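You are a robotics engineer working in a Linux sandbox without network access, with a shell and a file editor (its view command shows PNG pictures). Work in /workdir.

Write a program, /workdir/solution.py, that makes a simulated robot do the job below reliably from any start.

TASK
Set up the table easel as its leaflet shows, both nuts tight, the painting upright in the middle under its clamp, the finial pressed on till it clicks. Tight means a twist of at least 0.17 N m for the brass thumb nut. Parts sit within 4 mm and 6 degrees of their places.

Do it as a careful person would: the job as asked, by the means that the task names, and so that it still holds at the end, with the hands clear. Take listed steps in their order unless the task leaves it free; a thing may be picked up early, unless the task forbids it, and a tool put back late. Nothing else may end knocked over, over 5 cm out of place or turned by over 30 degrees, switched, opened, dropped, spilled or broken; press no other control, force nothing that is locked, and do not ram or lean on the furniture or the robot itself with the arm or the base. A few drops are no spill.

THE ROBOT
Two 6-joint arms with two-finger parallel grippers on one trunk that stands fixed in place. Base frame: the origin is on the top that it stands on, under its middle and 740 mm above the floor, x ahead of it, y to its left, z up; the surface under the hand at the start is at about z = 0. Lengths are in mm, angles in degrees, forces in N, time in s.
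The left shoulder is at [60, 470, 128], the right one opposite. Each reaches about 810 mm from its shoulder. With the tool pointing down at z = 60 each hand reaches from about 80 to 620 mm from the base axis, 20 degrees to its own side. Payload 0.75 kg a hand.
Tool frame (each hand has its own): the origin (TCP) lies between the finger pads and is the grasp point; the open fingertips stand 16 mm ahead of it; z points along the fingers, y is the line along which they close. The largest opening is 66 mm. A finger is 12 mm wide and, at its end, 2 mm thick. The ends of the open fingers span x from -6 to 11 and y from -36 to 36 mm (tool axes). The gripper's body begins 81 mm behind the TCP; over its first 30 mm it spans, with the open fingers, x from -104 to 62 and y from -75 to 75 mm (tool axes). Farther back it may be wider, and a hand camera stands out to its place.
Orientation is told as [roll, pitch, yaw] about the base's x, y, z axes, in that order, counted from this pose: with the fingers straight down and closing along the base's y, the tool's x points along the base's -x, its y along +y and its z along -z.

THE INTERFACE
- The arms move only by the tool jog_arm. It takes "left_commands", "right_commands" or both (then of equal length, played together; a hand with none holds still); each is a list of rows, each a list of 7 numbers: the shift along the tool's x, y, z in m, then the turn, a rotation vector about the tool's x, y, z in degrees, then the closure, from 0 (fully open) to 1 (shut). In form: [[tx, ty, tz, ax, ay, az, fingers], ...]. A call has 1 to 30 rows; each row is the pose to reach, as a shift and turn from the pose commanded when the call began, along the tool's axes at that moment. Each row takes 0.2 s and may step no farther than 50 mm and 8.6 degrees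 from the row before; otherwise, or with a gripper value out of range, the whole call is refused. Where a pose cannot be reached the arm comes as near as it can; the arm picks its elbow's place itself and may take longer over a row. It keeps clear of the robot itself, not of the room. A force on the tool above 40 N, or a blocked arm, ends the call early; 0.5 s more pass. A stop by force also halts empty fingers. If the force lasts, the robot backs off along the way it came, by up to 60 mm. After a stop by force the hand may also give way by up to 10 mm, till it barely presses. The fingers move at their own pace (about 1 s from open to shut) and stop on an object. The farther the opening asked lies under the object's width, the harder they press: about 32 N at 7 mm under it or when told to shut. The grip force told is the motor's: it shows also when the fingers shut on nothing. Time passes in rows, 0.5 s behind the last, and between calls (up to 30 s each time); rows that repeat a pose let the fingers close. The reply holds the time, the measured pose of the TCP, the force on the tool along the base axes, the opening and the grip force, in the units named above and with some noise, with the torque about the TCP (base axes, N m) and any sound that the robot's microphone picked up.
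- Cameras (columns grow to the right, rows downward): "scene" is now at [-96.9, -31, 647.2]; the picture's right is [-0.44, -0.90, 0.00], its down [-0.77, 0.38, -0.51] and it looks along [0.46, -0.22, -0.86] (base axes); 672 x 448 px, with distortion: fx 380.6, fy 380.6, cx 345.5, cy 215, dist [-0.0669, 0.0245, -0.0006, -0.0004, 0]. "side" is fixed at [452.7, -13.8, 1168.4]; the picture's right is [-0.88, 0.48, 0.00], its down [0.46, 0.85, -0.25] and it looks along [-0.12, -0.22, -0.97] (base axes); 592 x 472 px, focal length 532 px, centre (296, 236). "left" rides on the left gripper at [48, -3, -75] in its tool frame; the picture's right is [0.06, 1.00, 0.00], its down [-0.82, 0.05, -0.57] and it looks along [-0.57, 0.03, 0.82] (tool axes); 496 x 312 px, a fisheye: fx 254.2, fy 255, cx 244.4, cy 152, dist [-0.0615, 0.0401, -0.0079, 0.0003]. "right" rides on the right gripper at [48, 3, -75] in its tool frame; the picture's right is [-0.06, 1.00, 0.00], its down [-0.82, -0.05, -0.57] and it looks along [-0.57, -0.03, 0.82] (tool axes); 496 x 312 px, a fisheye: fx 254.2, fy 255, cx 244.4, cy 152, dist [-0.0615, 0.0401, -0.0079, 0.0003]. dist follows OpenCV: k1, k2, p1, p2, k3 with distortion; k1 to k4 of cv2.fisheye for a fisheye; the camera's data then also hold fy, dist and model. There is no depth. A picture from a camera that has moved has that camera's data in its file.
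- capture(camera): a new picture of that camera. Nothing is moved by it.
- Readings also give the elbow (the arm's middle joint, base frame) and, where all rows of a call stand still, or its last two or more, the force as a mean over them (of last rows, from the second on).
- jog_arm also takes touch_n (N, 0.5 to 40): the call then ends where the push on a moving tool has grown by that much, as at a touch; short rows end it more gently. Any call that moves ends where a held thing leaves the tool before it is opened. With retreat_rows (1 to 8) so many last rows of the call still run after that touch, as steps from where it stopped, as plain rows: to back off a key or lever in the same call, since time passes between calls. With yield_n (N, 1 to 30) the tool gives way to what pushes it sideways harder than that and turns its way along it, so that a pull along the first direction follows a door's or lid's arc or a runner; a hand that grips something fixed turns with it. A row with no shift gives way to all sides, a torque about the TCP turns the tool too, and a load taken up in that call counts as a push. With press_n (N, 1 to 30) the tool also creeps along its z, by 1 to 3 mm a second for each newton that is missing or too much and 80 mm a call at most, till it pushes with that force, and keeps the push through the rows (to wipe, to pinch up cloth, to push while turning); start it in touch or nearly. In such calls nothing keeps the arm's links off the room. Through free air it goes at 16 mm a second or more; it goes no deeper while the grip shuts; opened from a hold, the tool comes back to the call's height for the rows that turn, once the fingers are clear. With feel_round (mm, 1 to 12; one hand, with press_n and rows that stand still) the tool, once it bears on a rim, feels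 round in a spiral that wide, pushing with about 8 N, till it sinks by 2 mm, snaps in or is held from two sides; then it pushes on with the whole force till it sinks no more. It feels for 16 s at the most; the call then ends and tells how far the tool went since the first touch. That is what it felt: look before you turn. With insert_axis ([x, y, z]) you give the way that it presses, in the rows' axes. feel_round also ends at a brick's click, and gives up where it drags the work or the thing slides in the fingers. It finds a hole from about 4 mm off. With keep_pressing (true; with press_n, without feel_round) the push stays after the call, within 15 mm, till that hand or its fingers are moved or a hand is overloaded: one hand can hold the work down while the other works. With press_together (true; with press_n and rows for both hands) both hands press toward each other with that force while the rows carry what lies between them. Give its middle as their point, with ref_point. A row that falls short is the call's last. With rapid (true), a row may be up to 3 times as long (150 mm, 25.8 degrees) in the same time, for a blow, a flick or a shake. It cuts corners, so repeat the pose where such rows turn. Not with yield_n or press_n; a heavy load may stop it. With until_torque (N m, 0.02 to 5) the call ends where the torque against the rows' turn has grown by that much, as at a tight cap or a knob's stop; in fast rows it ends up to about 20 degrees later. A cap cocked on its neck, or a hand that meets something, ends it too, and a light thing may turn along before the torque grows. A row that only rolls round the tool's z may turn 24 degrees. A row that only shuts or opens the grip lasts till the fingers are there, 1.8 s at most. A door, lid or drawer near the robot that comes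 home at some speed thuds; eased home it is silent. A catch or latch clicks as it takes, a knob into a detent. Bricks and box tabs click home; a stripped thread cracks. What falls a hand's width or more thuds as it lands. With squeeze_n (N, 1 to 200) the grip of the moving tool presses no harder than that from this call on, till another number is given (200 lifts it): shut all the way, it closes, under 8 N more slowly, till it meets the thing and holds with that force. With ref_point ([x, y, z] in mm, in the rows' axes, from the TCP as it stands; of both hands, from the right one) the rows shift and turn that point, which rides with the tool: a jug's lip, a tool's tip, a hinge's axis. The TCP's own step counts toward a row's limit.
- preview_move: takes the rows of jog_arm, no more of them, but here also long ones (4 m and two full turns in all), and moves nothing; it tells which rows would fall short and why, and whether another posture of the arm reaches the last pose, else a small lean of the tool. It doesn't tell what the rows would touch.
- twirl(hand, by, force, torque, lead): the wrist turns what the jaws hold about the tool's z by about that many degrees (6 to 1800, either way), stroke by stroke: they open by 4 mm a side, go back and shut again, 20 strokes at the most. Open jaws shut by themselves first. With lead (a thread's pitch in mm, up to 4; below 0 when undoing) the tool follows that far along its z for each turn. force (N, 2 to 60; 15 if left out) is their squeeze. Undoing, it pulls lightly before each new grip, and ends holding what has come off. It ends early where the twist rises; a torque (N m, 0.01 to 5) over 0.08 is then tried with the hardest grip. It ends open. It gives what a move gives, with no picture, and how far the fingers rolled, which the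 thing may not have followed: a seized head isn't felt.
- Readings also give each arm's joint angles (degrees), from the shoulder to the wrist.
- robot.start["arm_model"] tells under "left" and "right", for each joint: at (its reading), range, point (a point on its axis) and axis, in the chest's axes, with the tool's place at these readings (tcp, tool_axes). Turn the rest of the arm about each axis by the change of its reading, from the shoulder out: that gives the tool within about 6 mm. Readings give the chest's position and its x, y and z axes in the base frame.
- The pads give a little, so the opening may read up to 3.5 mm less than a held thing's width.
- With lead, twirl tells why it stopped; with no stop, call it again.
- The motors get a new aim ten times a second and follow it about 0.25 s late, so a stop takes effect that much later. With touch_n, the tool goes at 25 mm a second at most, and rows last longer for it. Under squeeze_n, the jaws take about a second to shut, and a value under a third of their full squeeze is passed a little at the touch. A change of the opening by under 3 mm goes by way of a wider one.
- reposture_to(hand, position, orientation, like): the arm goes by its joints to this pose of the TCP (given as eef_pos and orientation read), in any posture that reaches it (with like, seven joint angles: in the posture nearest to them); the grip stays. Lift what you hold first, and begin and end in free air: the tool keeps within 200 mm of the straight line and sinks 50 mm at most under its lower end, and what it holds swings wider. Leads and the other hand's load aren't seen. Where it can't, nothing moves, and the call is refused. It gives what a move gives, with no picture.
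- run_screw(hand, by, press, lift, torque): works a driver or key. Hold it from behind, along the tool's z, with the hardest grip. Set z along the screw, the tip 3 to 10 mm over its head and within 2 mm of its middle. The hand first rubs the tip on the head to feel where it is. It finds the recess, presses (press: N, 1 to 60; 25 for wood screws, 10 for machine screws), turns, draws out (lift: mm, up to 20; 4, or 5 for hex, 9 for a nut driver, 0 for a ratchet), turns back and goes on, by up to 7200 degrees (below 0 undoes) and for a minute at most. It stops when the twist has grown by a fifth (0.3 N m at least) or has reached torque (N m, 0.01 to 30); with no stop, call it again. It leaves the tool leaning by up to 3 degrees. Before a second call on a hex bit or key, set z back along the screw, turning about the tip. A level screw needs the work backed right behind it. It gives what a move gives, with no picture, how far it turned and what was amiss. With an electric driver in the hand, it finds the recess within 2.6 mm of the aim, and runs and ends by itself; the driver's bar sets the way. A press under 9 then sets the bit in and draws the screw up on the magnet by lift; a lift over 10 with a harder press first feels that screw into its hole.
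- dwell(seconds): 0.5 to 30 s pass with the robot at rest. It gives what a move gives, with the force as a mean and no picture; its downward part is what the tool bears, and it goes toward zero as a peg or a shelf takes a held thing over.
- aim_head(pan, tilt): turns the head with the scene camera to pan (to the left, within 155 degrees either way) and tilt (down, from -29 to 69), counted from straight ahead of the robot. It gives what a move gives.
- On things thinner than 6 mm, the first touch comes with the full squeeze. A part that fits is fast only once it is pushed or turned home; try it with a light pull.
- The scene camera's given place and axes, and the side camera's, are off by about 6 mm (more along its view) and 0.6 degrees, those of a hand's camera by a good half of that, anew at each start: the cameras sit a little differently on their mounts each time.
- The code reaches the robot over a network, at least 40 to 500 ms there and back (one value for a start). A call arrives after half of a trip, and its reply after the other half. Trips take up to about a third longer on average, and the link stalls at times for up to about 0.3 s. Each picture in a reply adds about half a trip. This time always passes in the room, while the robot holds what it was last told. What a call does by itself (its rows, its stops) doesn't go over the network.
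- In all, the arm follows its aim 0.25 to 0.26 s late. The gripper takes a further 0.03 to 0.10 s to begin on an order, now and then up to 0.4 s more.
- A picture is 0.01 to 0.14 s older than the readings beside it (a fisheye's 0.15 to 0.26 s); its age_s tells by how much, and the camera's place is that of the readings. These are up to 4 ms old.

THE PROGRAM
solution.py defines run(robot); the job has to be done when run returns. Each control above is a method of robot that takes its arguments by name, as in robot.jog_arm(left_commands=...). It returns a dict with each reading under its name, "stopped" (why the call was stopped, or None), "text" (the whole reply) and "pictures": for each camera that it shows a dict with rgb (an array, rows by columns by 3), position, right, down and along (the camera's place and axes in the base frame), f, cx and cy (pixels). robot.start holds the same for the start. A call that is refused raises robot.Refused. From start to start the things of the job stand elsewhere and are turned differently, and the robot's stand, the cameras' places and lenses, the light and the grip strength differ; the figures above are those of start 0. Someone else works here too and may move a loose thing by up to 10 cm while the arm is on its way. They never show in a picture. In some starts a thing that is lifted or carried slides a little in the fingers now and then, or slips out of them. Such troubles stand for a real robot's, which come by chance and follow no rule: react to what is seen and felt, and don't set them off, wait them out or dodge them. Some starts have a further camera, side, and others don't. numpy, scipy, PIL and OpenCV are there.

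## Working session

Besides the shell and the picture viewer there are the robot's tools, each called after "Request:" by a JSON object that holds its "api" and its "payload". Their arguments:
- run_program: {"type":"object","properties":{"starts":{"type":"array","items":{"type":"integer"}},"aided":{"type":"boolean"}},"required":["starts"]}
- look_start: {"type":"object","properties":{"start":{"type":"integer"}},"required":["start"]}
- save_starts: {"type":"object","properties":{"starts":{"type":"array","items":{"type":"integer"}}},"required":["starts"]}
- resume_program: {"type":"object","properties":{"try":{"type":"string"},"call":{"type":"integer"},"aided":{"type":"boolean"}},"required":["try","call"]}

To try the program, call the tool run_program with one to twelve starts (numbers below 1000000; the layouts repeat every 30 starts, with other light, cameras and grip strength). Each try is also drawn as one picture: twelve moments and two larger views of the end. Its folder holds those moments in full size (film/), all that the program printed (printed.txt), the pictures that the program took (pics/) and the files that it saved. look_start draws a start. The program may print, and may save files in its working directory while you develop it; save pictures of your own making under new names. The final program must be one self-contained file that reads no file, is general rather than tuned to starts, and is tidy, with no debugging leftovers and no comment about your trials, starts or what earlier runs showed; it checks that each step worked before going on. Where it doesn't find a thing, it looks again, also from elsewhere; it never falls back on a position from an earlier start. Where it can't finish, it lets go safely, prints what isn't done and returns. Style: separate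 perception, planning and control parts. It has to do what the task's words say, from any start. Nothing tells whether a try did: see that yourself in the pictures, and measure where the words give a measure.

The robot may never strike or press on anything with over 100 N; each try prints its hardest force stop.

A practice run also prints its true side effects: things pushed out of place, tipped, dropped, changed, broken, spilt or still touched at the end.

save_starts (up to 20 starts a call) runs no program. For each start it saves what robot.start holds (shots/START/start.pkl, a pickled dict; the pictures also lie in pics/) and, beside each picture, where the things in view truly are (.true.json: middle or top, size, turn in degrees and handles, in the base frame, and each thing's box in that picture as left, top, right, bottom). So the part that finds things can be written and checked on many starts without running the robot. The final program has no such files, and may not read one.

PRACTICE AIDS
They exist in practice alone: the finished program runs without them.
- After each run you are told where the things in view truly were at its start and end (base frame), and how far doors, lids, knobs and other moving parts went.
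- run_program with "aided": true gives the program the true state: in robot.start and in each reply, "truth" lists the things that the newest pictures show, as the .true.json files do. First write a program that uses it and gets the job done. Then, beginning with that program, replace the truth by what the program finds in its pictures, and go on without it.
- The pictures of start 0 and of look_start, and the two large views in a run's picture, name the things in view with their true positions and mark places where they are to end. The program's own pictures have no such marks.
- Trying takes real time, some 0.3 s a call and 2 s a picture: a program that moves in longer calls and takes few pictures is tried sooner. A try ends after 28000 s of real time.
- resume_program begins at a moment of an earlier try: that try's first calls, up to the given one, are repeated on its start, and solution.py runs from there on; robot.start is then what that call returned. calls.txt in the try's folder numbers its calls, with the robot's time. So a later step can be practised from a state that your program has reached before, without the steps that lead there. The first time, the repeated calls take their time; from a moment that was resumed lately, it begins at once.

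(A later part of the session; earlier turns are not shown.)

```bash
cd /workdir && cat src/p30_vision.py src/p35_calib.py
```

```text
# ----------------------------------------------------------------------------
# Perception: lenses, and the fit of a shape's edges to a picture
# ----------------------------------------------------------------------------
class View:
    """One picture with its lens. Points are given in the camera's own axes."""

    ZOOM = 2
    GAMMA = 2.2

    def __init__(self, picture, place=None, doubt=np.zeros((6, 6)), blockers=()):
        """The camera's place may be known better than it is told; doubt is its covariance."""
        self.doubt, self.blockers = doubt, list(blockers)
        self.rgb = np.asarray(picture["rgb"], np.float32)
        self.size = np.array(self.rgb.shape[1::-1])
        self.focal = np.array([picture["f"], picture.get("fy", picture["f"])], float)
        self.centre = np.array([picture["cx"], picture["cy"]], float)
        self.fisheye = picture.get("model") == "fisheye"
        self.dist = np.array(picture.get("dist", np.zeros(5)), float)
        u, _, vt = np.linalg.svd(np.array([picture["right"], picture["down"], picture["along"]], float).T)
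        self.pose = pose(picture["position"], u @ vt) if place is None else place
        red, green, blue = np.moveaxis(cv2.GaussianBlur((self.rgb / 255) ** self.GAMMA, (0, 0), 0.6), 2, 0)
        channels = np.dstack([(red + green + blue) / 3, red - blue, green - (red + blue) / 2])
        self.level = self.GAMMA * (cv2.GaussianBlur(channels[..., 0], (0, 0), 1.5) + 0.18 ** self.GAMMA)
        large = cv2.resize(channels, None, fx=self.ZOOM, fy=self.ZOOM, interpolation=cv2.INTER_CUBIC)
        self.slopes = [cv2.Sobel(large, cv2.CV_32F, i, 1 - i, scale=self.ZOOM / 8) for i in (1, 0)]

    def _fisheye_gain(self, angle):
        return np.polyval(np.r_[self.dist[3::-1], 1], angle ** 2)

    def _distort(self, x, y):
        k1, k2, p1, p2, k3 = self.dist
        r2 = np.minimum(x * x + y * y, 4.0)
        gain = 1 + r2 * (k1 + r2 * (k2 + r2 * k3))
        return x * gain + 2 * p1 * x * y + p2 * (r2 + 2 * x * x), y * gain + p1 * (r2 + 2 * y * y) + 2 * p2 * x * y

    def project(self, points):
        x, y, z = np.moveaxis(points, -1, 0)
        if self.fisheye:
            off_axis = np.maximum(np.hypot(x, y), 1e-9)
            angle = np.minimum(np.arctan2(off_axis, z), 1.4)
            scale = angle * self._fisheye_gain(angle) / off_axis
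            x, y = x * scale, y * scale
        else:
            x, y = self._distort(x / np.maximum(z, 1e-3), y / np.maximum(z, 1e-3))
        return np.stack([x, y], axis=-1) * self.focal + self.centre

    def rays(self, pixels):
        seen_x, seen_y = np.moveaxis((np.asarray(pixels, float) - self.centre) / self.focal, -1, 0)
        if self.fisheye:
            seen = angle = np.maximum(np.hypot(seen_x, seen_y), 1e-9)
            for _ in range(8):
                angle = seen / self._fisheye_gain(angle)
            return np.stack([seen_x * np.sin(angle) / seen, seen_y * np.sin(angle) / seen, np.cos(angle)], axis=-1)
        x, y = seen_x, seen_y
        for _ in range(10):
            bent_x, bent_y = self._distort(x, y)
            x, y = x + seen_x - bent_x, y + seen_y - bent_y
        return unit(np.stack([x, y, np.ones_like(x)], axis=-1))

    def shows(self, pixels, margin=3):
        inside = np.all((pixels > margin) & (pixels < self.size - 1 - margin), axis=-1)
        if self.fisheye:
            inside &= np.linalg.norm((pixels - self.centre) / self.focal, axis=-1) < 0.97
        return inside

    def colours(self, pixels):
        return sample(self.rgb, pixels)

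    def edge_strength(self, pixels, normals):
        """How sharply the colour changes across the normals, and only across them, at rows of pixels."""
        along_x, along_y = (sample(slope, (pixels + 0.5) * self.ZOOM - 0.5) for slope in self.slopes)
        nx, ny = normals[..., :1], normals[..., 1:]
        across = np.linalg.norm(along_x * nx + along_y * ny, axis=-1)
        along = np.linalg.norm(along_y * nx - along_x * ny, axis=-1)
        return np.maximum(across - 0.7 * along, 0)

    def edge_merits(self):
        """For each direction of the normal, a map of how much each pixel looks like an edge (0 to 1)."""
        along_x, along_y = (cv2.resize(slope, tuple(self.size), interpolation=cv2.INTER_AREA) for slope in self.slopes)
        xx, xy, yy = ((a * b).sum(axis=2) for a, b in ((along_x, along_x), (along_x, along_y), (along_y, along_y)))
        maps = []
        for angle in np.arange(DIRECTIONS) * np.pi / DIRECTIONS:
            cos, sin = np.float32(np.cos(angle)), np.float32(np.sin(angle))
            across = np.maximum(xx * cos * cos + 2 * xy * cos * sin + yy * sin * sin, 0)
            contrast = np.maximum(np.sqrt(across) - 0.7 * np.sqrt(np.maximum(xx + yy - across, 0)), 0) / self.level
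            maps.append(np.pad(contrast / (contrast + CLEAR_EDGE), MARGIN))
        return np.array(maps)

    def slid_merits(self, pixels, normals, extent):
        """The mean merit of edge pixels, for every slide of them all by up to extent (columns, rows)."""
        direction = np.round(np.arctan2(normals[:, 1], normals[:, 0]) * DIRECTIONS / np.pi).astype(int) % DIRECTIONS
        windows = np.lib.stride_tricks.sliding_window_view(self.edge_merits, tuple(2 * extent[::-1] + 1), axis=(1, 2))
        corner = np.clip(np.round(pixels).astype(int) + MARGIN - extent, 0, np.array(windows.shape[2:0:-1]) - 1)
        return windows[direction, corner[:, 1], corner[:, 0]].mean(axis=0)


DIRECTIONS, MARGIN = 12, 60
FAINT_EDGE, CLEAR_EDGE = 0.018, 0.07


def sample(image, pixels):
    """The image's values at an array of (column, row) places."""
    flat = np.asarray(pixels, np.float32).reshape(-1, 2)
    width = 4096
    grid = np.resize(flat, (len(flat) // width + 1, width, 2))
    values = cv2.remap(image, grid, None, cv2.INTER_LINEAR, borderMode=cv2.BORDER_REPLICATE)
    return values.reshape((-1,) + image.shape[2:])[:len(flat)].reshape(np.shape(pixels)[:-1] + image.shape[2:])


def visible_edges(view, shape, frame, blockers=()):
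    """Edge points and tangents (in the shape's axes) that the view shows with the shape at frame."""
    eye = inverse(frame)[:3, 3]
    points, tangents, outward = shape.edges(eye)
    keep = view.shows(view.project(apply(frame, points)))
    keep &= np.linalg.norm(np.cross(tangents, unit(eye - points)), axis=1) > 0.2
    points, tangents, lifted = points[keep], tangents[keep], (points + 0.15 * outward)[keep]
    hidden = shape.hides(lifted, eye)
    for other, other_frame in blockers:
        relative = inverse(other_frame) @ frame
        hidden |= other.hides(apply(relative, lifted), apply(relative, eye))
    return points[~hidden], tangents[~hidden]


def edge_pixels(view, frames, points, tangents):
    """Where edge points lie in the picture, and the normals there; for one frame or a stack of them."""
    rotation, position = np.swapaxes(frames[..., :3, :3], -1, -2), frames[..., None, :3, 3]
    pixels = view.project(points @ rotation + position)
    along = unit(view.project((points + 0.2 * tangents) @ rotation + position) - pixels)
    return pixels, np.stack([-along[..., 1], along[..., 0]], axis=-1)


def find_edges(view, pixels, normals, reach):
    """For each pixel, the offset along its normal to the likeliest edge, and that edge's clearness (0 to 1)."""
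    steps = np.arange(-reach - 0.5, reach + 0.75, 0.5)
    places = pixels[:, None] + steps[:, None] * normals[:, None]
    strength = view.edge_strength(places, normals[:, None])
    before, at, after = strength[:, :-2], strength[:, 1:-1], strength[:, 2:]
    contrast = at / sample(view.level, places[:, 1:-1])
    merit = ((at >= before) & (at > after)) * np.sqrt(contrast) * np.exp(-0.5 * (steps[1:-1] / (0.7 * reach)) ** 2)
    rows, best = np.arange(len(pixels)), merit.argmax(axis=1)
    before, at, after = before[rows, best], at[rows, best], after[rows, best]
    offsets = steps[1:-1][best] + 0.25 * (after - before) / np.maximum(2 * at - before - after, 1e-6)
    clearness = np.clip((contrast[rows, best] - FAINT_EDGE) / (CLEAR_EDGE - FAINT_EDGE), 0, 1) * (merit[rows, best] > 0)
    return np.where(clearness > 0, offsets, 0), clearness


def pixel_rates(view, frame, points):
    """How points move in the picture with a twist of their shape: an array of points by 2 by 6."""
    pixels = view.project(apply(frame, points))
    return np.stack([view.project(apply(frame @ from_twist(0.01 * twist), points)) - pixels for twist in np.eye(6)], -1) / 0.01


def spreads(*sigmas):
    return np.diag(np.square(np.array(sigmas, float)))


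def carried(covariance, frame):
    """A twist's covariance, told anew for a frame that rides along and lies at frame."""
    back = frame[:3, :3].T
    lever = np.cross(np.eye(3), frame[:3, 3]).T * np.pi / 180
    adjoint = np.block([[back, back @ lever], [np.zeros((3, 3)), back]])
    return adjoint @ covariance @ adjoint.T


ROUGH, FINE = spreads(10, 10, 0.3, 0.2, 0.2, 7), spreads(2, 2, 0.3, 0.2, 0.2, 2)
PLAY, STUCK = spreads(0.7, 0.7, 0.4, 1.2, 1.2, 1.5), spreads(1, 1, 9, 2, 2, 2)
SLIP = spreads(2.5, 0.5, 3, 1.5, 4, 1.2)
"""Covariances: of a part on the table, seen from afar and from near; of one on the easel, seated or maybe not;
and of one in the fingers, told in the tool's axes at the pinch."""

Fit = collections.namedtuple("Fit", "frame covariance share count")


def fit_shape(view, shape, guess, covariance, blockers=(), start=None, reaches=(5, 3.5, 2.5, 2, 1.5)):
    """Lays the shape's edges on the picture's. The guess and its covariance weigh in as prior knowledge.

    The fit tells the frame, its covariance, and the share and count of edge points that were matched.
    """
    prior = np.linalg.inv(covariance)
    frame = guess if start is None else start
    information, matched = prior, np.zeros(1)
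    for reach in reaches:
        points, tangents = visible_edges(view, shape, frame, blockers)
        if len(points) < 8:
            return Fit(guess, covariance, 0.0, 0)
        pixels, normals = edge_pixels(view, frame, points, tangents)
        offsets, clearness = find_edges(view, pixels, normals, reach)
        rates = np.einsum("ni,nij->nj", normals, pixel_rates(view, frame, points))
        away = to_twist(inverse(guess) @ frame)
        twist = np.zeros(6)
        for softness in np.array([0.7, 0.45, 0.3, 0.3]) * reach:
            weights = clearness / (1 + ((offsets - rates @ twist) / softness) ** 2) ** 2
            information = prior + rates.T @ (rates * weights[:, None])
            twist = np.linalg.solve(information, rates.T @ (weights * offsets) - prior @ away)
        frame = frame @ from_twist(twist)
        matched = (clearness > 0.1) & (np.abs(offsets - rates @ twist) < 0.8)
    return Fit(frame, np.linalg.inv(information), matched.mean(), int(matched.sum()))


def search_shape(view, shape, guess, covariance, blockers=(), tries=3):
    """Like fit_shape, for a guess that may be far off: first slides the edges over the picture, in steps along
    the doubt that changes their pattern the most."""
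    points, tangents = visible_edges(view, shape, guess, blockers)
    if len(points) < 8:
        return Fit(guess, covariance, 0.0, 0)
    every = max(1, len(points) // 150)
    points, tangents = points[::every], tangents[::every]
    root = np.linalg.cholesky(covariance)
    rates = pixel_rates(view, guess, points) @ root
    slide_rates = rates.mean(axis=0)
    _, gains, doubts = np.linalg.svd((rates - slide_rates).reshape(-1, 6) / np.sqrt(len(points)), full_matrices=False)
    scatter = slide_rates @ doubts[1:].T @ doubts[1:] @ slide_rates.T + np.eye(2)
    extent = np.minimum(np.ceil(3 * np.sqrt(np.diag(scatter))), MARGIN).astype(int)
    slides = np.stack(np.meshgrid(*(np.arange(-side, side + 1) for side in extent)), axis=-1).reshape(-1, 2)
    distances = np.einsum("ni,ij,nj->n", slides, np.linalg.inv(scatter), slides)
    twist_for_slide = root @ doubts[1:].T @ doubts[1:] @ slide_rates.T @ np.linalg.inv(scatter)
    count = min(int(2.7 * gains[0] / 1.3), 25)
    starts = []
    for amount in np.arange(-count, count + 1) * 2.7 / (count + 0.5):
        frame = guess @ from_twist(amount * root @ doubts[0])
        pixels, normals = edge_pixels(view, frame, points, tangents)
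        scores = view.slid_merits(pixels, normals, extent).ravel() * np.exp(-0.012 * (distances + amount ** 2))
        for _ in range(tries):
            best = scores.argmax()
            starts.append((scores[best], frame, pixels.mean(axis=0) + slides[best], twist_for_slide @ slides[best]))
            scores = scores * (np.abs(slides - slides[best]).max(axis=1) > 3)
    fits = []
    for _, frame, aim, twist in sorted(starts, key=lambda start: -start[0])[:tries]:
        frame = moved(frame, guess[:3, :3] @ twist[:3]) @ pose(rotation=turn(twist[3:]))
        centre = apply(frame, points.mean(axis=0))
        miss = aim - view.project(apply(frame, points)).mean(axis=0)
        frame = moved(frame, view.rays(view.project(centre) + miss) * np.linalg.norm(centre) - centre)
        fits.append(fit_shape(view, shape, guess, covariance, blockers, frame))
    prior = np.linalg.inv(covariance)
    aways = [to_twist(inverse(guess) @ fit.frame) for fit in fits]
    return max(zip(fits, aways), key=lambda pair: pair[0].share - 0.003 * pair[1] @ prior @ pair[1])[0]


def locate(view, kind, frame, doubt, others=(), tries=3, rides_along=False):
    """Searches for a part about a frame in the room, with the other things in the way; the fit is told in the room."""
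    to_camera = inverse(view.pose)
    guess = to_camera @ frame
    blockers = view.blockers + [(other.kind.shape, to_camera @ other.frame) for other in others]
    fit = search_shape(view, kind.shape, guess, doubt if rides_along else doubt + carried(view.doubt, guess), blockers, tries)
    return fit._replace(frame=view.pose @ fit.frame)


def doubt_left(view, kind, frame, doubt, blockers, point):
    """How unsure (mm) the sideways place of a part's point would stay if the view showed the part at frame."""
    points, tangents = visible_edges(view, kind.shape, frame, blockers)
    _, normals = edge_pixels(view, frame, points, tangents)
    rates = np.einsum("ni,nij->nj", normals, pixel_rates(view, frame, points))
    left = carried(np.linalg.inv(np.linalg.inv(doubt) + 0.5 * rates.T @ rates), pose(point))
    return np.sqrt(left[0, 0] + left[1, 1])
# ----------------------------------------------------------------------------
# Perception: what an arm's joint readings and its camera's mount are off by
# ----------------------------------------------------------------------------
MOUNT_DOUBT = spreads(4, 4, 7, 0.3, 0.3, 0.3)
POSE_NOISE = spreads(0.45, 0.45, 0.45, 0.1, 0.1, 0.1)


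def whitener(covariance):
    return np.linalg.inv(np.linalg.cholesky(covariance))


class Calibration:
    """Fits the joints' offsets, the camera's mount and the base's place on the table to sightings of the base."""

    def __init__(self, side, base, base_sigmas):
        self.side, self.rough_base = side, base
        self.sigmas = np.array([0.6, 0.6, 0.6, 3, 3, 3, *np.sqrt(np.diag(MOUNT_DOUBT)), *base_sigmas])
        self.state, self.covariance = np.zeros(15), spreads(*self.sigmas)
        self.sightings, self.fingers = [], None

    def unpacked(self, state):
        return state[:6], NOMINAL_MOUNT[self.side] @ from_twist(state[6:12]), self.rough_base @ lying(*state[12:])

    def base_in_camera(self, state, reading):
        offsets, mount, base = self.unpacked(state)
        return inverse(tool_at(self.side, reading + offsets) @ mount) @ base

    def expected(self, reading):
        """Where the camera should see the base at these joint readings, and the covariance of that."""
        frame = self.base_in_camera(self.state, reading)
        rates = np.array([to_twist(inverse(frame) @ self.base_in_camera(self.state + 0.01 * step, reading)) / 0.01
                          for step in np.eye(15)]).T
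        return frame, rates @ self.covariance @ rates.T + carried(POSE_NOISE, frame)

    def residuals(self, state):
        parts = [state / self.sigmas]
        for reading, frame, weight in self.sightings:
            parts.append(weight @ to_twist(inverse(frame) @ self.base_in_camera(state, reading)))
        if self.fingers:
            miss = to_twist(inverse(self.unpacked(state)[1] @ self.fingers.frame))
            parts.append(whitener(self.fingers.covariance) @ miss)
        return np.concatenate(parts)

    def add(self, view, reading, others):
        """Takes up a picture made with open fingers; tells whether the base showed in it."""
        tool = inverse(NOMINAL_MOUNT[self.side])
        fingers = search_shape(view, OPEN_FINGERS, tool, carried(MOUNT_DOUBT, tool), tries=6)
        if fingers.share > (self.fingers.share if self.fingers else 0.6):
            self.fingers = fingers
            self.solve()
        guess, doubt = self.expected(reading)
        _, mount, base = self.unpacked(self.state)
        blockers = finger_blockers(mount, FULL_OPENING)
        blockers += [(other.kind.shape, guess @ inverse(base) @ other.frame) for other in others]
        fit = search_shape(view, BASE.shape, guess, 2 * doubt + spreads(1, 1, 1, 0.3, 0.3, 0.3), blockers, tries=8)
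        if fit.share < 0.62 or fit.count < 120:
            return False
        self.sightings.append((reading, fit.frame, whitener(fit.covariance + carried(POSE_NOISE, fit.frame))))
        self.solve()
        return True

    def solve(self):
        result = least_squares(self.residuals, self.state, loss="soft_l1", f_scale=2.5, xtol=1e-4)
        self.state, self.covariance = result.x, np.linalg.inv(result.jac.T @ result.jac)
```

```bash
cd /workdir && cat src/p40_plan.py
```

```text
# ----------------------------------------------------------------------------
# Planning: grasps, seats, viewpoints and routes that the arm reaches and that touch nothing
# ----------------------------------------------------------------------------
FIXTURES = Bulk.joined([Bulk.of([(720, 900), (-900, 900), (0, 1200)], [(-50, 50), (-50, 50), (0, 35)],
                                [(-150, 26), (-40, 40), (0, 900)], [(-200, 20), (-130, 110), (560, 900)],
                                [(150, 700), (290, 700), (0, 85)]),
                        *(PEDESTAL_BULK.at(pose(shoulder)) for shoulder in SHOULDER.values())])
"""The back wall, the head with its pole and foot, the other kit's end of the table, and the arms' pedestals."""
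PARKED = np.array([0.0, -12, 82, 0, 106, 0])
HOVER, LOOK_BACK, PICK_PLAY, RELEASE_PLAY, ROUTE_MARGIN = 25.0, 45.0, 18.0, 11.0, 18.0

PECK_ABOVE, PECK_BELOW, PECK_INSIDE = 3.0, -4.0, -6.5

Choice = collections.namedtuple("Choice", "cost label")
Plan = collections.namedtuple("Plan", "cost side grasp tool")
NO_CHOICE = Choice(np.inf, None)


def posture(side, tool):
    """The joint angles for a pose of the tool, if they lie within their ranges."""
    joints = joints_for(side, tool)
    if joints is not None and np.all(joints > JOINT_RANGES[:, 0]) and np.all(joints < JOINT_RANGES[:, 1]):
        return joints
    return None


def strain(joints):
    """A cost that grows toward the ends of the joints' ranges."""
    spare = np.minimum(joints - JOINT_RANGES[:, 0], JOINT_RANGES[:, 1] - joints)
    return np.sum(3 * np.exp(-spare / (8, 6, 10, 15, 7, 15))) + abs(joints[3]) / 150 + abs(joints[5]) / 400


def room_round(side, joints, load, obstacles):
    """The least gap from the arm and its load (told in the tool's axes) to things, the table and the arm itself."""
    shoulder, upper, fore, hand = arm_bulks(side, joints, load)
    return min(Bulk.joined([upper, fore, hand]).gap(obstacles), hand.gap(Bulk.joined([shoulder, upper])), hand.lowest(),
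               guard_gap(side, tool_at(side, joints)) / 2 + 3)


def crowding(side, joints, opening, obstacles):
    """A cost that grows as the arm and its fingers come near things, endless where they might touch."""
    arm_gap, fingers = room_round(side, joints, Bulk(), obstacles), fingers_bulk(opening).at(tool_at(side, joints))
    if arm_gap < 3 or fingers.lowest() < 0.5:
        return np.inf
    finger_gap = fingers.gap(obstacles)
    return np.inf if finger_gap < 0.5 else 4 * np.exp(-arm_gap / 10) + 2 * np.exp(-finger_gap / 4)


def cheapest(side, ways, opening, obstacles):
    """The best of some ways, each given as a cost, the poses of the tool that it takes and a label."""
    reached = []
    for cost, tools, label in ways:
        postures = list(itertools.takewhile(lambda joints: joints is not None, (posture(side, tool) for tool in tools)))
        if len(postures) == len(tools):
            reached.append((cost + max(map(strain, postures)), postures, label))
    best = NO_CHOICE
    for cost, postures, label in sorted(reached, key=lambda way: way[0]):
        total = cost
        for joints in postures:
            if total < best.cost:
                total = max(total, cost + crowding(side, joints, opening, obstacles))
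        if total < best.cost:
            best = Choice(total, label)
    return best


def opening_for(width, play):
    return min(width + play, FULL_OPENING)


def clear_height(kind, in_hand, up=Z):
    """How far the fingers have to rise to be clear of a part that they stood round; up is told in its axes."""
    level = pose(rotation=Rotation.align_vectors([Z], [up])[0].as_matrix())
    top = -kind.shape.bulk.at(POINTING_DOWN @ level).lowest()
    return top - fingers_bulk(0).at(level @ inverse(in_hand)).lowest() + 10


def pick_poses(thing, tool):
    """The tool's poses for a pick: at the grasp, clear above it, and drawn back for a first look."""
    above = moved(tool, Z * clear_height(thing.kind, inverse(tool) @ thing.frame, thing.frame[2, :3]))
    return tool, above, above @ shift(z=-LOOK_BACK)


def choose_pick(side, thing, grasp, obstacles, near=None):
    """Which of the part's like turns to grasp it in; the label is the tool's pose."""
    ways = []
    for like in thing.kind.turns:
        tool = thing.frame @ like @ grasp.tool
        if tool[2, 2] < -0.2:
            swing = 0.0 if near is None else np.linalg.norm(difference(tool, near)[3:]) / 60
            shunned = sum(6 * np.exp(-np.linalg.norm(difference(tool, failed)) / 10) for failed in thing.failed_picks)
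            ways.append((swing + shunned, pick_poses(thing, tool), tool))
    return cheapest(side, ways, opening_for(grasp.width, PICK_PLAY), obstacles)


def choose_seating(side, step, seat, in_hand, width, obstacles, near=None):
    """In which of its like turns to put the part on, and how high to let go; the label holds the two."""
    ways, hand = [], inverse(in_hand)
    clear = max(step.entry + HOVER, clear_height(step.kind, in_hand))
    for like, release in itertools.product(step.kind.turns, np.arange(0, step.slide + 1, 5)):
        tools = [seat @ shift(z=height) @ like @ hand for height in (release, (release + clear) / 2, clear)]
        swing = 0.0 if near is None else np.linalg.norm(difference(tools[-1], near)[3:]) / 30
        ways.append((swing + release / 15, tools, (like, release)))
    return cheapest(side, ways, opening_for(width, RELEASE_PLAY), obstacles)


def plan_transfer(side, thing, step, seat, obstacles, near=None):
    """The best grasp that serves both to pick the part and to put it on its seat."""
    best = Plan(np.inf, side, None, None)
    for grasp in sorted(thing.kind.grasps, key=lambda grasp: grasp.cost):
        if grasp.cost >= best.cost or step.kind is NUT and grasp.cost > 0:
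            break
        pick = choose_pick(side, thing, grasp, obstacles, near)
        if grasp.cost + pick.cost < best.cost:
            seating = choose_seating(side, step, seat, inverse(grasp.tool), grasp.width, obstacles)
            if grasp.cost + pick.cost + seating.cost < best.cost:
                best = Plan(grasp.cost + pick.cost + seating.cost, side, grasp, pick.label)
    return best


def free_spots(kind, obstacles):
    """Frames for a part on the open table, the handiest for the right arm first."""
    spots = []
    for x, y in itertools.product(range(150, 421, 30), range(-510, 151, 30)):
        frame = lying(x, y, -90)
        gap = kind.shape.bulk.at(frame).gap(obstacles)
        if gap > 35:
            spots.append((abs(np.hypot(*(frame[:2, 3] - SHOULDER["right"][:2])) - 400) / 4 - gap, frame))
    return [frame for _, frame in sorted(spots, key=lambda spot: spot[0])]


def plan_relay(side, thing, step, seat, obstacles, near=None):
    """A plan to set the part down where the right arm can get a grasp that suits its seat; with that spot."""
    picks = [(grasp, choose_pick(side, thing, grasp, obstacles, near)) for grasp in thing.kind.grasps]
    picks = sorted((pair for pair in picks if pair[1].label is not None), key=lambda pair: pair[0].cost + pair[1].cost)
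    best = Plan(np.inf, side, None, None), None
    spots = free_spots(thing.kind, obstacles) if picks else []
    spots = [spot for spot in spots if np.linalg.norm(spot[:2, 3] - SHOULDER[side][:2]) < 640]
    for spot, yaw in itertools.product(spots[:30:3], (0, 30, -30) if thing.kind.symmetry > 90 else (0,)):
        frame = spot @ spin(Z, yaw)
        for grasp, pick in picks[:4]:
            cost = grasp.cost + pick.cost
            cost += choose_seating(side, on_table(thing.kind), frame, inverse(grasp.tool), grasp.width, obstacles).cost
            if cost < best[0].cost - 0.5:
                cost += plan_transfer("right", Thing(thing.kind, frame), step, seat, obstacles).cost
                if cost < best[0].cost:
                    best = Plan(cost, side, grasp, pick.label), frame
                break
    return best


def as_built(thing):
    """Takes points from where they are meant to be, in the base's axes, to where this part on the easel has them."""
    return thing.frame @ inverse(thing.step.place)


def seat_for(step, easel):
    """Where the part has to go, as the parts that guide it really stand."""
    corners = 10.0 * np.array(list(itertools.product((-1, 1), repeat=3)))
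    meant = np.concatenate([point + corners for _, point in step.gates])
    found = np.concatenate([apply(as_built(easel[guide]), point + corners) for guide, point in step.gates])
    rotation = Rotation.align_vectors(found - found.mean(axis=0), meant - meant.mean(axis=0))[0].as_matrix()
    return pose(found.mean(axis=0) - rotation @ meant.mean(axis=0), rotation) @ step.place


def gate_frame(step, index, easel):
    guide, point = step.gates[index]
    return pose(apply(as_built(easel[guide]), point), seat_for(step, easel))


def mouth_frame(step, index, height):
    """The frame on the part that passes along a gate's z, while it is so high over the gate.

    A part with two gates side by side takes them one by one: it see-saws about its other end.
    """
    mouths = [apply(inverse(step.place), point) * (1, 1, 0) for _, point in step.gates]
    across = mouths[index - 1] - mouths[index]
    rise = (PECK_INSIDE if index else PECK_ABOVE) - height
    return pose(mouths[index], turn(np.degrees(np.cross(Z, across) * rise / (across @ across + 1))))


def choose_lookout(side, step, seat, in_hand, load, easel, lens, obstacles):
    """A pose near the one above the seat from which the guiding parts show best past the held one."""
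    above = seat @ shift(z=step.entry + HOVER) @ inverse(in_hand)
    axes = (easel["base"].frame @ step.place)[:3, :3]
    best = Choice(np.inf, above)
    for offset in sorted(itertools.product((-70, -35, 0, 35, 70), (-70, -35, 0, 35), (0, 40)), key=np.linalg.norm):
        tool = moved(above, axes @ offset)
        joints, cost = posture(side, tool), np.linalg.norm(offset) / 500
        if cost + 0.1 > best.cost or joints is None or room_round(side, joints, load, obstacles) < 9:
            continue
        to_camera = inverse(tool @ NOMINAL_MOUNT[side])
        cost += strain(joints) / 30
        for guide, point in ((easel[name], point) for name, point in step.gates):
            blockers = [(thing.kind.shape, to_camera @ thing.frame) for thing in easel.values() if thing is not guide]
            blockers += [(step.kind.shape, inverse(NOMINAL_MOUNT[side]) @ in_hand), *lens.blockers]
            cost += doubt_left(lens, guide.kind, to_camera @ guide.frame, PLAY, blockers, apply(inverse(guide.step.place), point))
        if cost < best.cost:
            best = Choice(cost, tool)
    return best.label


def viewpoints(side, target, obstacles, distances=(270, 330)):
    """Postures from which the hand's camera sees a point from above, beyond the fingers."""
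    sight = np.array([-np.sin(np.radians(18)), 0, np.cos(np.radians(18))])
    result = []
    for yaw, roll, tilt in itertools.product(range(0, 360, 30), (-25, 0, 25), (-20, 0, 25, 50)):
        rotation = (spin(Z, yaw) @ spin(X, roll) @ POINTING_DOWN @ spin(Y, tilt))[:3, :3]
        for distance in distances:
            position = target - rotation @ (NOMINAL_MOUNT[side][:3, 3] + distance * sight)
            joints = posture(side, pose(position, rotation))
            if (rotation @ sight)[2] < -0.7 and joints is not None and strain(joints) < 2.2:
                if room_round(side, joints, fingers_bulk(FULL_OPENING), obstacles) > 35:
                    result.append(joints)
                    break
    return result


def sweep(side, start, end):
    """About how far (mm) the hand's outer parts go between two postures."""
    step = np.abs(joint_rates(side, (start + end) / 2) @ (end - start))
    return np.linalg.norm(step[:3]) + 2.6 * np.linalg.norm(step[3:])


def plan_route(side, start, goal, load, obstacles):
    """Postures from start to goal, to be joined in the joints; None if no way is found."""
    ends = [(joints, room_round(side, joints, load, obstacles)) for joints in (start, goal)]

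    def is_free(joints):
        needed = min(ROUTE_MARGIN, *(gap - 1.5 + 0.12 * sweep(side, end, joints) for end, gap in ends))
        return room_round(side, joints, load, obstacles) > needed

    def is_open(a, b):
        count = int(sweep(side, a, b) / 16) + 2
        shares = sorted(np.arange(1, count) / count, key=lambda share: (round(share * count) % 4, abs(share - 0.5)))
        return all(is_free(a + share * (b - a)) for share in shares)

    if is_open(start, goal):
        return [start, goal]
    routes = [[[start]], [[goal]]]
    for via in detours(side, start, goal):
        if is_free(via):
            joined = [next((route + [via] for route in half[:4] if is_open(route[-1], via)), None) for half in routes]
            if all(joined):
                return joined[0] + joined[1][-2::-1]
            for half, route in zip(routes, joined):
                if route:
                    half.insert(1, route)
    return None


def detours(side, start, goal):
    """Postures to go by: first those raised over the two ends and between them, then others at random."""
    for rise, share in itertools.product((50, 110, 180), (0.5, 0, 1)):
        joints = posture(side, moved(tool_at(side, start + share * (goal - start)), Z * rise))
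        if joints is not None:
            yield joints
    chance = np.random.default_rng(0)
    for count in range(250):
        joints = start + chance.uniform() * (goal - start) + (0, -8, -8, 0, 0, 0)
        joints = joints + chance.normal(size=6) * (12, 14, 14, 8, 16, 12) * (0.6 + count / 150)
        yield np.clip(joints, *JOINT_RANGES.T)
```

```bash
cd /workdir && cat src/p50_arm.py
```

```text
# ----------------------------------------------------------------------------
# Control: one arm, led in joint space against its sag and friction
# ----------------------------------------------------------------------------
class Setback(Exception):
    """Something didn't go as planned; the step may be tried anew."""


class Interrupted(Setback):
    """A move was ended by the robot itself: a force, a block, or a held thing that left the fingers."""


class Arm:
    """Joint angles and poses are the true ones here: the readings with the calibrated offsets added."""

    ROWS_PER_CALL = 30

    def __init__(self, robot, side):
        self.robot, self.side = robot, side
        self.offsets, self.mount, self.is_calibrated = np.zeros(6), NOMINAL_MOUNT[side], False
        self.trim = np.zeros((2, 6))
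        self.closure, self.heard = 0.0, ""
        self.held = self.in_hand = None
        self.read(robot.start)
        self.lose_aim()

    @property
    def joints(self):
        return self.reading + self.offsets

    @property
    def tool(self):
        return tool_at(self.side, self.joints)

    @property
    def load(self):
        """The bulk of the fingers and of what they hold, in the tool's axes."""
        held = [self.held.kind.shape.bulk.at(self.in_hand)] if self.held else []
        return Bulk.joined([fingers_bulk(self.opening), *held])

    @property
    def bulk(self):
        return Bulk.joined(arm_bulks(self.side, self.joints, self.load))

    def read(self, reply):
        """Takes up a reply; the joint angles are sharpened with the finer readings of the tool's pose."""
        self.reply = reply
        self.heard += reply["text"]
        angles = np.delete(reply[self.side + "_joint angles"], 2) * JOINT_SIGNS[self.side]
        rotation = Rotation.from_euler("xyz", reply[self.side + "_orientation"], degrees=True).as_matrix()
        told = pose(reply[self.side + "_eef_pos"], rotation @ POINTING_DOWN[:3, :3])
        rates = joint_rates(self.side, angles)
        miss = difference(told, tool_at(self.side, angles))
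        self.reading = angles + np.linalg.solve(rates.T @ rates + 1.5 * np.eye(6), rates.T @ miss)
        self.opening = float(reply[self.side + "_opening"])
        self.twist = -np.dot(reply[self.side + "_wrist_torque"], told[:3, 2])
        if self.held:
            self.held.frame = self.tool @ self.in_hand

    def lose_aim(self):
        """Notes that the pose which the robot counts as commanded is known only roughly."""
        self.aim, self.knows_aim = tool_at(self.side, self.reading), False

    def regain_aim(self):
        """In free air, tells the robot anew to stand where it stands."""
        if not self.knows_aim:
            aim = self.aim_for(self.joints, np.zeros(6))
            angles = Rotation.from_matrix(aim[:3, :3] @ POINTING_DOWN[:3, :3].T).as_euler("xyz", degrees=True)
            like = np.insert(self.reading * JOINT_SIGNS[self.side], 2, 0)
            self.read(self.robot.reposture_to(hand=self.side, position=aim[:3, 3].tolist(),
                                              orientation=angles.tolist(), like=like.tolist()))
            self.aim, self.knows_aim = aim, True

    def commands(self, aims):
        twists = [to_twist(inverse(self.aim) @ aim) for aim in aims]
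        return {self.side + "_commands": [[*map(float, twist[:3] / 1000), *map(float, twist[3:]), self.closure]
                                          for twist in twists]}

    def may_reach(self, *tools):
        """Whether the robot would let the tool go through poses nearby."""
        aims = [self.aim_for(joints_for(self.side, tool), np.zeros(6)) for tool in tools]
        return "fall short" not in self.robot.preview_move(**self.commands(aims))["text"]

    def jog(self, aims, **options):
        """Plays poses as the robot reckons them."""
        for first in range(0, len(aims), self.ROWS_PER_CALL):
            part = aims[first:first + self.ROWS_PER_CALL]
            self.read(self.robot.jog_arm(**self.commands(part), **options))
            self.aim = part[-1]
            if self.reply["stopped"]:
                self.lose_aim()
                raise Interrupted(self.reply["stopped"])

    def aim_for(self, joints, heading):
        sag, friction = sag_and_friction(self.side, joints)
        trim = self.trim[0] * (1 - heading) / 2 + self.trim[1] * (1 + heading) / 2
        return tool_at(self.side, joints - self.offsets - sag + friction * heading + trim)

    def follow(self, path, is_free=True):
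        """Leads the joints through the path, a row for each; in free air it learns from where they end."""
        heading, aims = np.zeros(6), []
        for before, joints in zip([self.joints, *path], path):
            heading = np.clip(heading + (joints - before) / 0.12, -1, 1)
            aims.append(self.aim_for(joints, heading))
        aims.append(self.aim_for(path[-1], 0.4 * heading))
        self.jog(within_row_limits(self.aim, aims))
        if is_free and self.knows_aim:
            miss = np.clip(path[-1] - self.joints, -0.5, 0.5)
            self.trim += 0.5 * miss * np.array([np.maximum(-heading, 0.3), np.maximum(heading, 0.3)])

    def move(self, *tools, pace=12.0, is_free=True):
        """Goes through the poses on straight lines, by pace mm a row."""
        path = []
        for start, end in zip([self.tool, *tools], tools):
            step = difference(end, start)
            count = int(max(np.linalg.norm(step[:3]), 4 * np.linalg.norm(step[3:])) / pace) + 1
            path += [joints_for(self.side, blend(start, end, (i + 1) / count)) for i in range(count)]
        if any(joints is None for joints in path):
            raise Setback("a move leads out of reach")
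        self.follow(path, is_free)

    def travel(self, route, pace=40.0):
        """Goes through postures, starting and ending gently."""
        marks = np.r_[0, np.cumsum([sweep(self.side, a, b) + 1e-3 for a, b in zip(route, route[1:])])]
        count = int(marks[-1] / pace) + 3
        speeds = np.minimum(np.minimum(np.arange(count), np.arange(count)[::-1]) + 1, 3)
        stations = np.union1d(marks[-1] * np.cumsum(speeds)[:-1] / speeds.sum(), marks[1:])
        self.follow(list(np.array([np.interp(stations, marks, joint) for joint in np.transpose(route)]).T))

    def miss(self, frame, in_hand=np.eye(4)):
        """By how much something that rides in the hand is off a frame, along that frame's axes."""
        return to_twist(inverse(frame) @ self.tool @ in_hand)

    def settle(self, frame, in_hand=np.eye(4), tolerance=0.4, pace=12.0):
        """Brings something that rides in the hand to a frame, closely so across that frame's z."""
        for _ in range(6):
            self.move(frame @ inverse(in_hand), pace=pace)
            miss = self.miss(frame, in_hand)
            if np.hypot(*miss[:2]) < tolerance and abs(miss[2]) < 1 + tolerance:
                break

    def push(self, line, height, mouth=np.eye(4), pace=1.7):
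        """Moves a frame on the held part to a height on a line's z, where it may meet something; tells where it got to."""
        self.move(line @ shift(z=height) @ inverse(self.in_hand @ mouth), pace=pace, is_free=False)
        return self.miss(line, self.in_hand @ mouth)

    def roll(self, angle, **options):
        """Turns the wrist alone."""
        count = int(abs(angle) / 23) + 1
        self.jog([self.aim @ spin(Z, angle * (i + 1) / count) for i in range(count)], **options)

    def open_to(self, opening):
        self.closure = float(np.clip(1 - opening / FULL_OPENING, 0, 1))
        self.jog([self.aim] * 2)

    def look(self):
        view = View(self.robot.capture(camera=self.side)["pictures"][self.side], self.tool @ self.mount, POSE_NOISE * 2,
                    finger_blockers(self.mount, self.opening))
        self.last_view = view
        return view


def within_row_limits(start, aims):
    """The poses, with others put between where a step is more than a row may take."""
    result = []
    for before, aim in zip([start, *aims], aims):
        step = difference(aim, before)
        count = int(max(np.linalg.norm(step[:3]) / 46, np.linalg.norm(step[3:]) / 8)) + 1
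        result += [blend(before, aim, (i + 1) / count) for i in range(count)]
    return result
```

```bash
cd /workdir && cat src/p60_job.py
```

```text
# ----------------------------------------------------------------------------
# Control: the job, step by step
# ----------------------------------------------------------------------------
SEARCH_SPIRAL = [0.42 * np.sqrt(max(count - 1, 0)) * np.array([np.cos(2.4 * count), np.sin(2.4 * count)]) for count in range(24)]
STEADY, NUDGED = spreads(1, 1, 0.1, 0.05, 0.05, 0.4), spreads(6, 6, 0.1, 0.05, 0.05, 4)
STROKE, TIGHT, TOO_TIGHT = (-160, 135), 0.24, 0.42


class Job:
    def __init__(self, robot):
        self.robot = robot
        self.arms = {side: Arm(robot, side) for side in SIDES}
        self.fixtures, self.things, self.easel = FIXTURES, [], {}

    def others(self, *but):
        return [thing for thing in self.things if thing not in but]

    def obstacles(self, arm, but=None):
        """What is in an arm's way; the other arm counts as parked."""
        other = next(side for side in SIDES if side != arm.side)
        return Bulk.joined([self.fixtures, *arm_bulks(other, PARKED, fingers_bulk(FULL_OPENING)),
                            *(thing.bulk for thing in self.others(arm.held, but))])

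    def go(self, arm, joints):
        if joints is None:
            raise Setback("a pose is out of reach")
        arm.regain_aim()
        route = plan_route(arm.side, arm.joints, joints, arm.load, self.obstacles(arm))
        if route is None:
            raise Setback("no free way was found")
        arm.travel(route)
        if np.abs(arm.joints - joints).max() > 2.5:
            arm.lose_aim()
            raise Setback("the arm fell short")

    def park(self, arm):
        if np.abs(arm.joints - PARKED).max() > 3:
            self.go(arm, PARKED)

    def use(self, side):
        """Makes an arm ready for work, with the other one out of its way."""
        arm = self.arms[side]
        self.park(next(other for other in self.arms.values() if other is not arm))
        if not arm.is_calibrated:
            self.calibrate(arm)
        return arm

    def prepare(self):
        for arm in self.arms.values():
            arm.regain_aim()
            arm.closure = 0.0
            raised = next(raised for raised in (arm.joints + (0, -shoulder, -elbow, 0, shoulder + elbow, 0)
                                                for shoulder, elbow in np.linspace((0, 0), (30, 20), 16))
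                          if tool_at(arm.side, raised)[2, 3] > 300)
            arm.travel([arm.joints, np.clip(raised, *JOINT_RANGES.T), PARKED])
        self.survey()
        self.easel["base"] = next(thing for thing in self.things if thing.kind is BASE)
        self.easel["base"].step = BASE_STEP

    def calibrate(self, arm):
        """Looks at the base from the postures in which the arm is least sure of its camera."""
        base, is_first = self.easel["base"], not any(other.is_calibrated for other in self.arms.values())
        calibration = Calibration(arm.side, base.frame, (9, 9, 2) if is_first else (0.7, 0.7, 0.15))
        postures = viewpoints(arm.side, apply(base.frame, 20 * Z), self.obstacles(arm))

        def worth(joints):
            doubt = np.linalg.slogdet(calibration.expected(joints - arm.offsets)[1])[1]
            return doubt - sweep(arm.side, arm.joints, joints) / 250 - strain(joints)

        arm.closure = 0.0
        for _ in range(min(12, len(postures))):
            self.go(arm, postures.pop(int(np.argmax([worth(joints) for joints in postures]))))
            if calibration.add(arm.look(), arm.reading, self.others(base)):
                arm.offsets, arm.mount, frame = calibration.unpacked(calibration.state)
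                if is_first:
                    base.frame = frame
            if len(calibration.sightings) == 6 and calibration.fingers:
                arm.is_calibrated = True
                return
        raise Setback("the base wasn't seen well enough to calibrate the %s arm" % arm.side)

    def choose_work(self, step):
        """The loose part that is easiest to bring to the step's seat, its plan, and a spot if it must be relayed."""
        seat, options = seat_for(step, self.easel), []
        loose = [thing for thing in self.things if thing.kind is step.kind and thing.step is None]
        for is_relay, side in ((False, "right"), (False, "left"), (True, "right"), (True, "left")):
            extra = 3.5 * is_relay + 1.5 * (side == "left")
            for thing in loose:
                if min((option[0] for option in options), default=np.inf) > extra + 2 + step.slide / 10:
                    plan, spot = self.plan(side, thing, step, seat, is_relay)
                    options.append((plan.cost + extra, thing, plan, spot))
        cost, thing, plan, spot = min(options, key=lambda option: option[0], default=(np.inf, None, None, None))
        if cost == np.inf:
            raise Setback("no grasp was found" if loose else "the part wasn't found")
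        return thing, plan, spot

    def plan(self, side, thing, step, seat, is_relay, near=None):
        obstacles = self.obstacles(self.arms[side], thing)
        if is_relay:
            return plan_relay(side, thing, step, seat, obstacles, near)
        return plan_transfer(side, thing, step, seat, obstacles, near), None

    def sight(self, arm, thing, doubt):
        fit = locate(arm.look(), thing.kind, thing.frame, doubt, self.others(thing), tries=6)
        if fit.share < 0.45:
            raise Setback("the part isn't where it was seen")
        thing.frame = fit.frame

    def fetch(self, step):
        """Gets a part for the step into a hand, by way of a spot on the table if need be; tells that arm."""
        for _ in range(8):
            thing, plan, spot = self.choose_work(step)
            arm = self.use(plan.side)
            arm.closure = 1 - opening_for(plan.grasp.width, PICK_PLAY) / FULL_OPENING
            self.go(arm, posture(arm.side, pick_poses(thing, plan.tool)[2]))
            self.sight(arm, thing, ROUGH)
            plan, spot = self.plan(arm.side, thing, step, seat_for(step, self.easel), spot is not None, arm.tool)
            if plan.grasp is None:
                continue
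            thing.failed_picks.append(plan.tool)
            if not arm.may_reach(*pick_poses(thing, plan.tool)[::-1]):
                continue
            self.pick(arm, thing, plan)
            if spot is None:
                return arm
            self.set_down(arm, spot)
        raise Setback("no grasp was found")

    def pick(self, arm, thing, plan):
        in_part = inverse(thing.frame) @ plan.tool
        arm.closure = 1 - opening_for(plan.grasp.width, PICK_PLAY) / FULL_OPENING
        self.go(arm, posture(arm.side, pick_poses(thing, plan.tool)[1]))
        self.sight(arm, thing, FINE)
        tool, above, _ = pick_poses(thing, thing.frame @ in_part)
        arm.move(above, moved(tool, 5 * Z), pace=9)
        if np.linalg.norm(arm.miss(tool)[:3]) > 10:
            arm.move(above, is_free=False)
            raise Setback("the fingers met something on their way down")
        arm.settle(tool, tolerance=0.9, pace=4)
        in_hand = inverse(arm.tool) @ thing.frame
        arm.open_to(0)
        if not -4.5 < arm.opening - plan.grasp.width < 2:
            arm.open_to(opening_for(plan.grasp.width, PICK_PLAY))
            arm.move(above)
            raise Setback("the fingers didn't close on the part")
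        off_centre = apply(in_hand @ in_part, PINCH)[1]
        thing.failed_picks.clear()
        arm.held, arm.in_hand, arm.width = thing, shift(y=-off_centre) @ in_hand, plan.grasp.width
        arm.move(moved(tool, 8 * Z), pace=4, is_free=False)
        arm.move(moved(tool, (45 + thing.frame[2, 3]) * Z), pace=8)

    def measure_held(self, arm, view):
        """Finds how the part really sits in the fingers."""
        doubt = carried(SLIP, pose(-PINCH) @ arm.in_hand)
        fit = locate(view, arm.held.kind, arm.held.frame, doubt, self.easel.values(), tries=5, rides_along=True)
        if fit.share < 0.45:
            raise Setback("the part wasn't seen in the fingers")
        arm.held.frame, arm.in_hand = fit.frame, inverse(arm.tool) @ fit.frame

    def measure_easel(self, view, names, doubt=STEADY):
        """Finds the base anew in a picture, and then the named parts on it."""
        base = self.easel["base"]
        level = lying(*base.frame[:2, 3], yaw_of(base.frame))
        fit = locate(view, BASE, level, doubt, self.others(base))
        if fit.share > 0.55 and fit.count > 60:
            change = fit.frame @ inverse(base.frame)
            for thing in self.easel.values():
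                thing.frame = change @ thing.frame
        for thing in (self.easel[name] for name in names if name != "base"):
            fit = locate(view, thing.kind, seat_for(thing.step, self.easel), PLAY, self.others(thing))
            if fit.share > 0.5 and fit.count > 30:
                thing.frame = fit.frame

    def seating(self, arm, step, seat, near=None):
        choice = choose_seating(arm.side, step, seat, arm.in_hand, arm.width, self.obstacles(arm), near)
        if choice.label is None:
            raise Setback("the part can't be seated as it is held")
        return choice.label

    def measure(self, arm, step):
        """Measures the held part and those that guide it in one picture."""
        view = arm.look()
        self.measure_held(arm, view)
        self.measure_easel(view, [name for name, _ in step.gates])

    def bring(self, arm, step):
        """Takes the held part to just above where it goes on; tells the step for its turn, and the height to let go at."""
        seat, obstacles = seat_for(step, self.easel), self.obstacles(arm)
        like, release = self.seating(arm, step, seat)
        self.go(arm, posture(arm.side, choose_lookout(arm.side, step, seat @ like, arm.in_hand, arm.load, self.easel,
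                                                      arm.last_view, obstacles)))
        self.measure(arm, step)
        seat = seat_for(step, self.easel)
        like, release = self.seating(arm, step, seat, arm.tool)
        arm.move(*(seat @ shift(z=height) @ like @ inverse(arm.in_hand) for height in (step.entry + HOVER, step.entry + 7)), pace=10)
        return step._replace(place=step.place @ like), release

    def pass_gate(self, arm, step, index):
        """Feels the held part into a close fit with light pecks; tells how far aside of the gate it went in."""
        above, below, inside = (mouth_frame(step, index, height) for height in (PECK_ABOVE, PECK_BELOW, PECK_INSIDE))
        for aside in SEARCH_SPIRAL:
            line = gate_frame(step, index, self.easel) @ shift(*aside)
            arm.settle(line @ shift(z=PECK_ABOVE), arm.in_hand @ above, tolerance=0.6, pace=5)
            if arm.push(line, PECK_BELOW, below)[2] < -1.8:
                arm.push(line, PECK_INSIDE, inside)
                self.measure_held(arm, arm.look())
                miss = arm.miss(line, arm.in_hand @ inside)
                if miss[2] < -3.5:
                    return aside + miss[:2] / 2
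            arm.push(line, PECK_ABOVE + 1, above, pace=4)
            self.measure(arm, step)
        raise Setback("the part doesn't go in")

    def slide(self, arm, line, bottom):
        """Slides the held part down a line's z to a height; where it binds, it is lifted and tried a little aside."""
        for aside in SEARCH_SPIRAL[1:9]:
            height = aim = arm.miss(line, arm.in_hand)[2]
            while height < aim + 3.5 and aim > bottom:
                aim = max(min(height, aim) - 9, bottom)
                height = arm.push(line @ shift(*aside), aim, pace=3)[2]
            if height < bottom + 4.5:
                return
            arm.push(line, height + 3)
            self.measure_held(arm, arm.look())
        raise Setback("the part binds on its way down")

    def lower(self, arm, step, release):
        """Takes the held part through its gates and down to the height to let go at."""
        aside = np.zeros(2)
        for index, (_, point) in enumerate(step.gates):
            seat, height = seat_for(step, self.easel), apply(inverse(step.place), point)[2]
            if arm.miss(seat, arm.in_hand)[2] > height + 15:
                self.slide(arm, seat @ shift(*aside), height + 8)
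            aside = self.pass_gate(arm, step, index) / len(step.gates)
        self.slide(arm, seat_for(step, self.easel) @ shift(*aside), release or -2.5)
        self.measure_held(arm, arm.look())
        miss = arm.miss(seat_for(step, self.easel) @ shift(z=release), arm.in_hand)
        if np.hypot(*miss[:2]) > 3.5 or miss[2] > 4.5 or np.hypot(*miss[3:5]) > 5:
            raise Setback("the part has slid in the fingers instead of going in")

    def regrip(self, arm, nut, step):
        """Lets go of a nut on its stud, winds the wrist back and takes the nut anew; tells its height over its seat."""
        arm.held = None
        arm.open_to(opening_for(arm.width, RELEASE_PLAY))
        arm.roll(STROKE[0] - arm.joints[5])
        fit = locate(arm.look(), NUT, nut.frame, spreads(1.5, 1.5, 1.5, 1, 1, 0.1), self.others(nut))
        seat = seat_for(step, self.easel)
        place = apply(inverse(seat), fit.frame[:3, 3])
        if fit.share < 0.4 or np.hypot(*place[:2]) > 7:
            raise Setback("the nut has left its stud")
        nut.frame = pose(fit.frame[:3, 3], seat)
        upright = turn(np.degrees(np.cross(arm.tool[:3, 2], -seat[:3, 2]))) @ arm.tool[:3, :3]
        arm.settle(pose(apply(nut.frame, 21 * Z), upright), tolerance=0.6, pace=4)
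        arm.open_to(0)
        arm.held, arm.in_hand = nut, inverse(arm.tool) @ nut.frame
        return place[2]

    def tighten(self, arm):
        """Turns a nut that has begun to bear a little further; tells whether it stood against a firm twist."""
        twists = []
        while len(twists) < 10 and sum(twist > TOO_TIGHT for twist in twists) < 2:
            arm.roll(3)
            twists.append(arm.twist)
        arm.roll(-2)
        return sorted(twists)[-2] > TIGHT

    def screw_on(self, arm, step):
        """Runs the held nut down its stud, stroke by stroke, till it is tight."""
        nut, height = arm.held, step.entry
        for _ in range(20):
            try:
                arm.roll(STROKE[1] - arm.joints[5], until_torque=0.15)
            except Interrupted:
                if self.tighten(arm) and height < 3:
                    return
            height = self.regrip(arm, nut, step)
        raise Setback("the nut doesn't come tight")

    def let_go(self, arm, clear):
        """Opens the fingers and draws them off along the part's z, by so much at least."""
        thing, arm.held = arm.held, None
        start, up = arm.tool, thing.frame[:3, 2]
        arm.closure = 1 - opening_for(arm.width, RELEASE_PLAY) / FULL_OPENING
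        arm.follow([arm.joints] * 3, is_free=False)
        arm.move(moved(start, up * max(clear, clear_height(thing.kind, arm.in_hand))), pace=9)

    def set_down(self, arm, spot):
        like, _ = self.seating(arm, on_table(arm.held.kind), spot)
        self.go(arm, posture(arm.side, spot @ shift(z=HOVER) @ like @ inverse(arm.in_hand)))
        self.measure_held(arm, arm.look())
        self.slide(arm, spot @ like, -2)
        self.let_go(arm, HOVER)

    def check_seated(self, arm, thing):
        view = arm.look()
        self.measure_easel(view, [], NUDGED)
        seat = seat_for(thing.step, self.easel)
        fit = locate(view, thing.kind, seat, STUCK, self.others(thing), tries=6)
        return fit, to_twist(inverse(seat) @ fit.frame)

    def mount(self, step):
        arm = self.fetch(step)
        thing = arm.held
        step, release = self.bring(arm, step)
        if step.kind is NUT:
            self.pass_gate(arm, step, 0)
            self.screw_on(arm, step)
        else:
            self.lower(arm, step, release)
        self.let_go(arm, step.entry + HOVER - release)
        thing.step, thing.frame = step, seat_for(step, self.easel)
        self.easel[step.name] = thing
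        self.check_seated(arm, thing)
```

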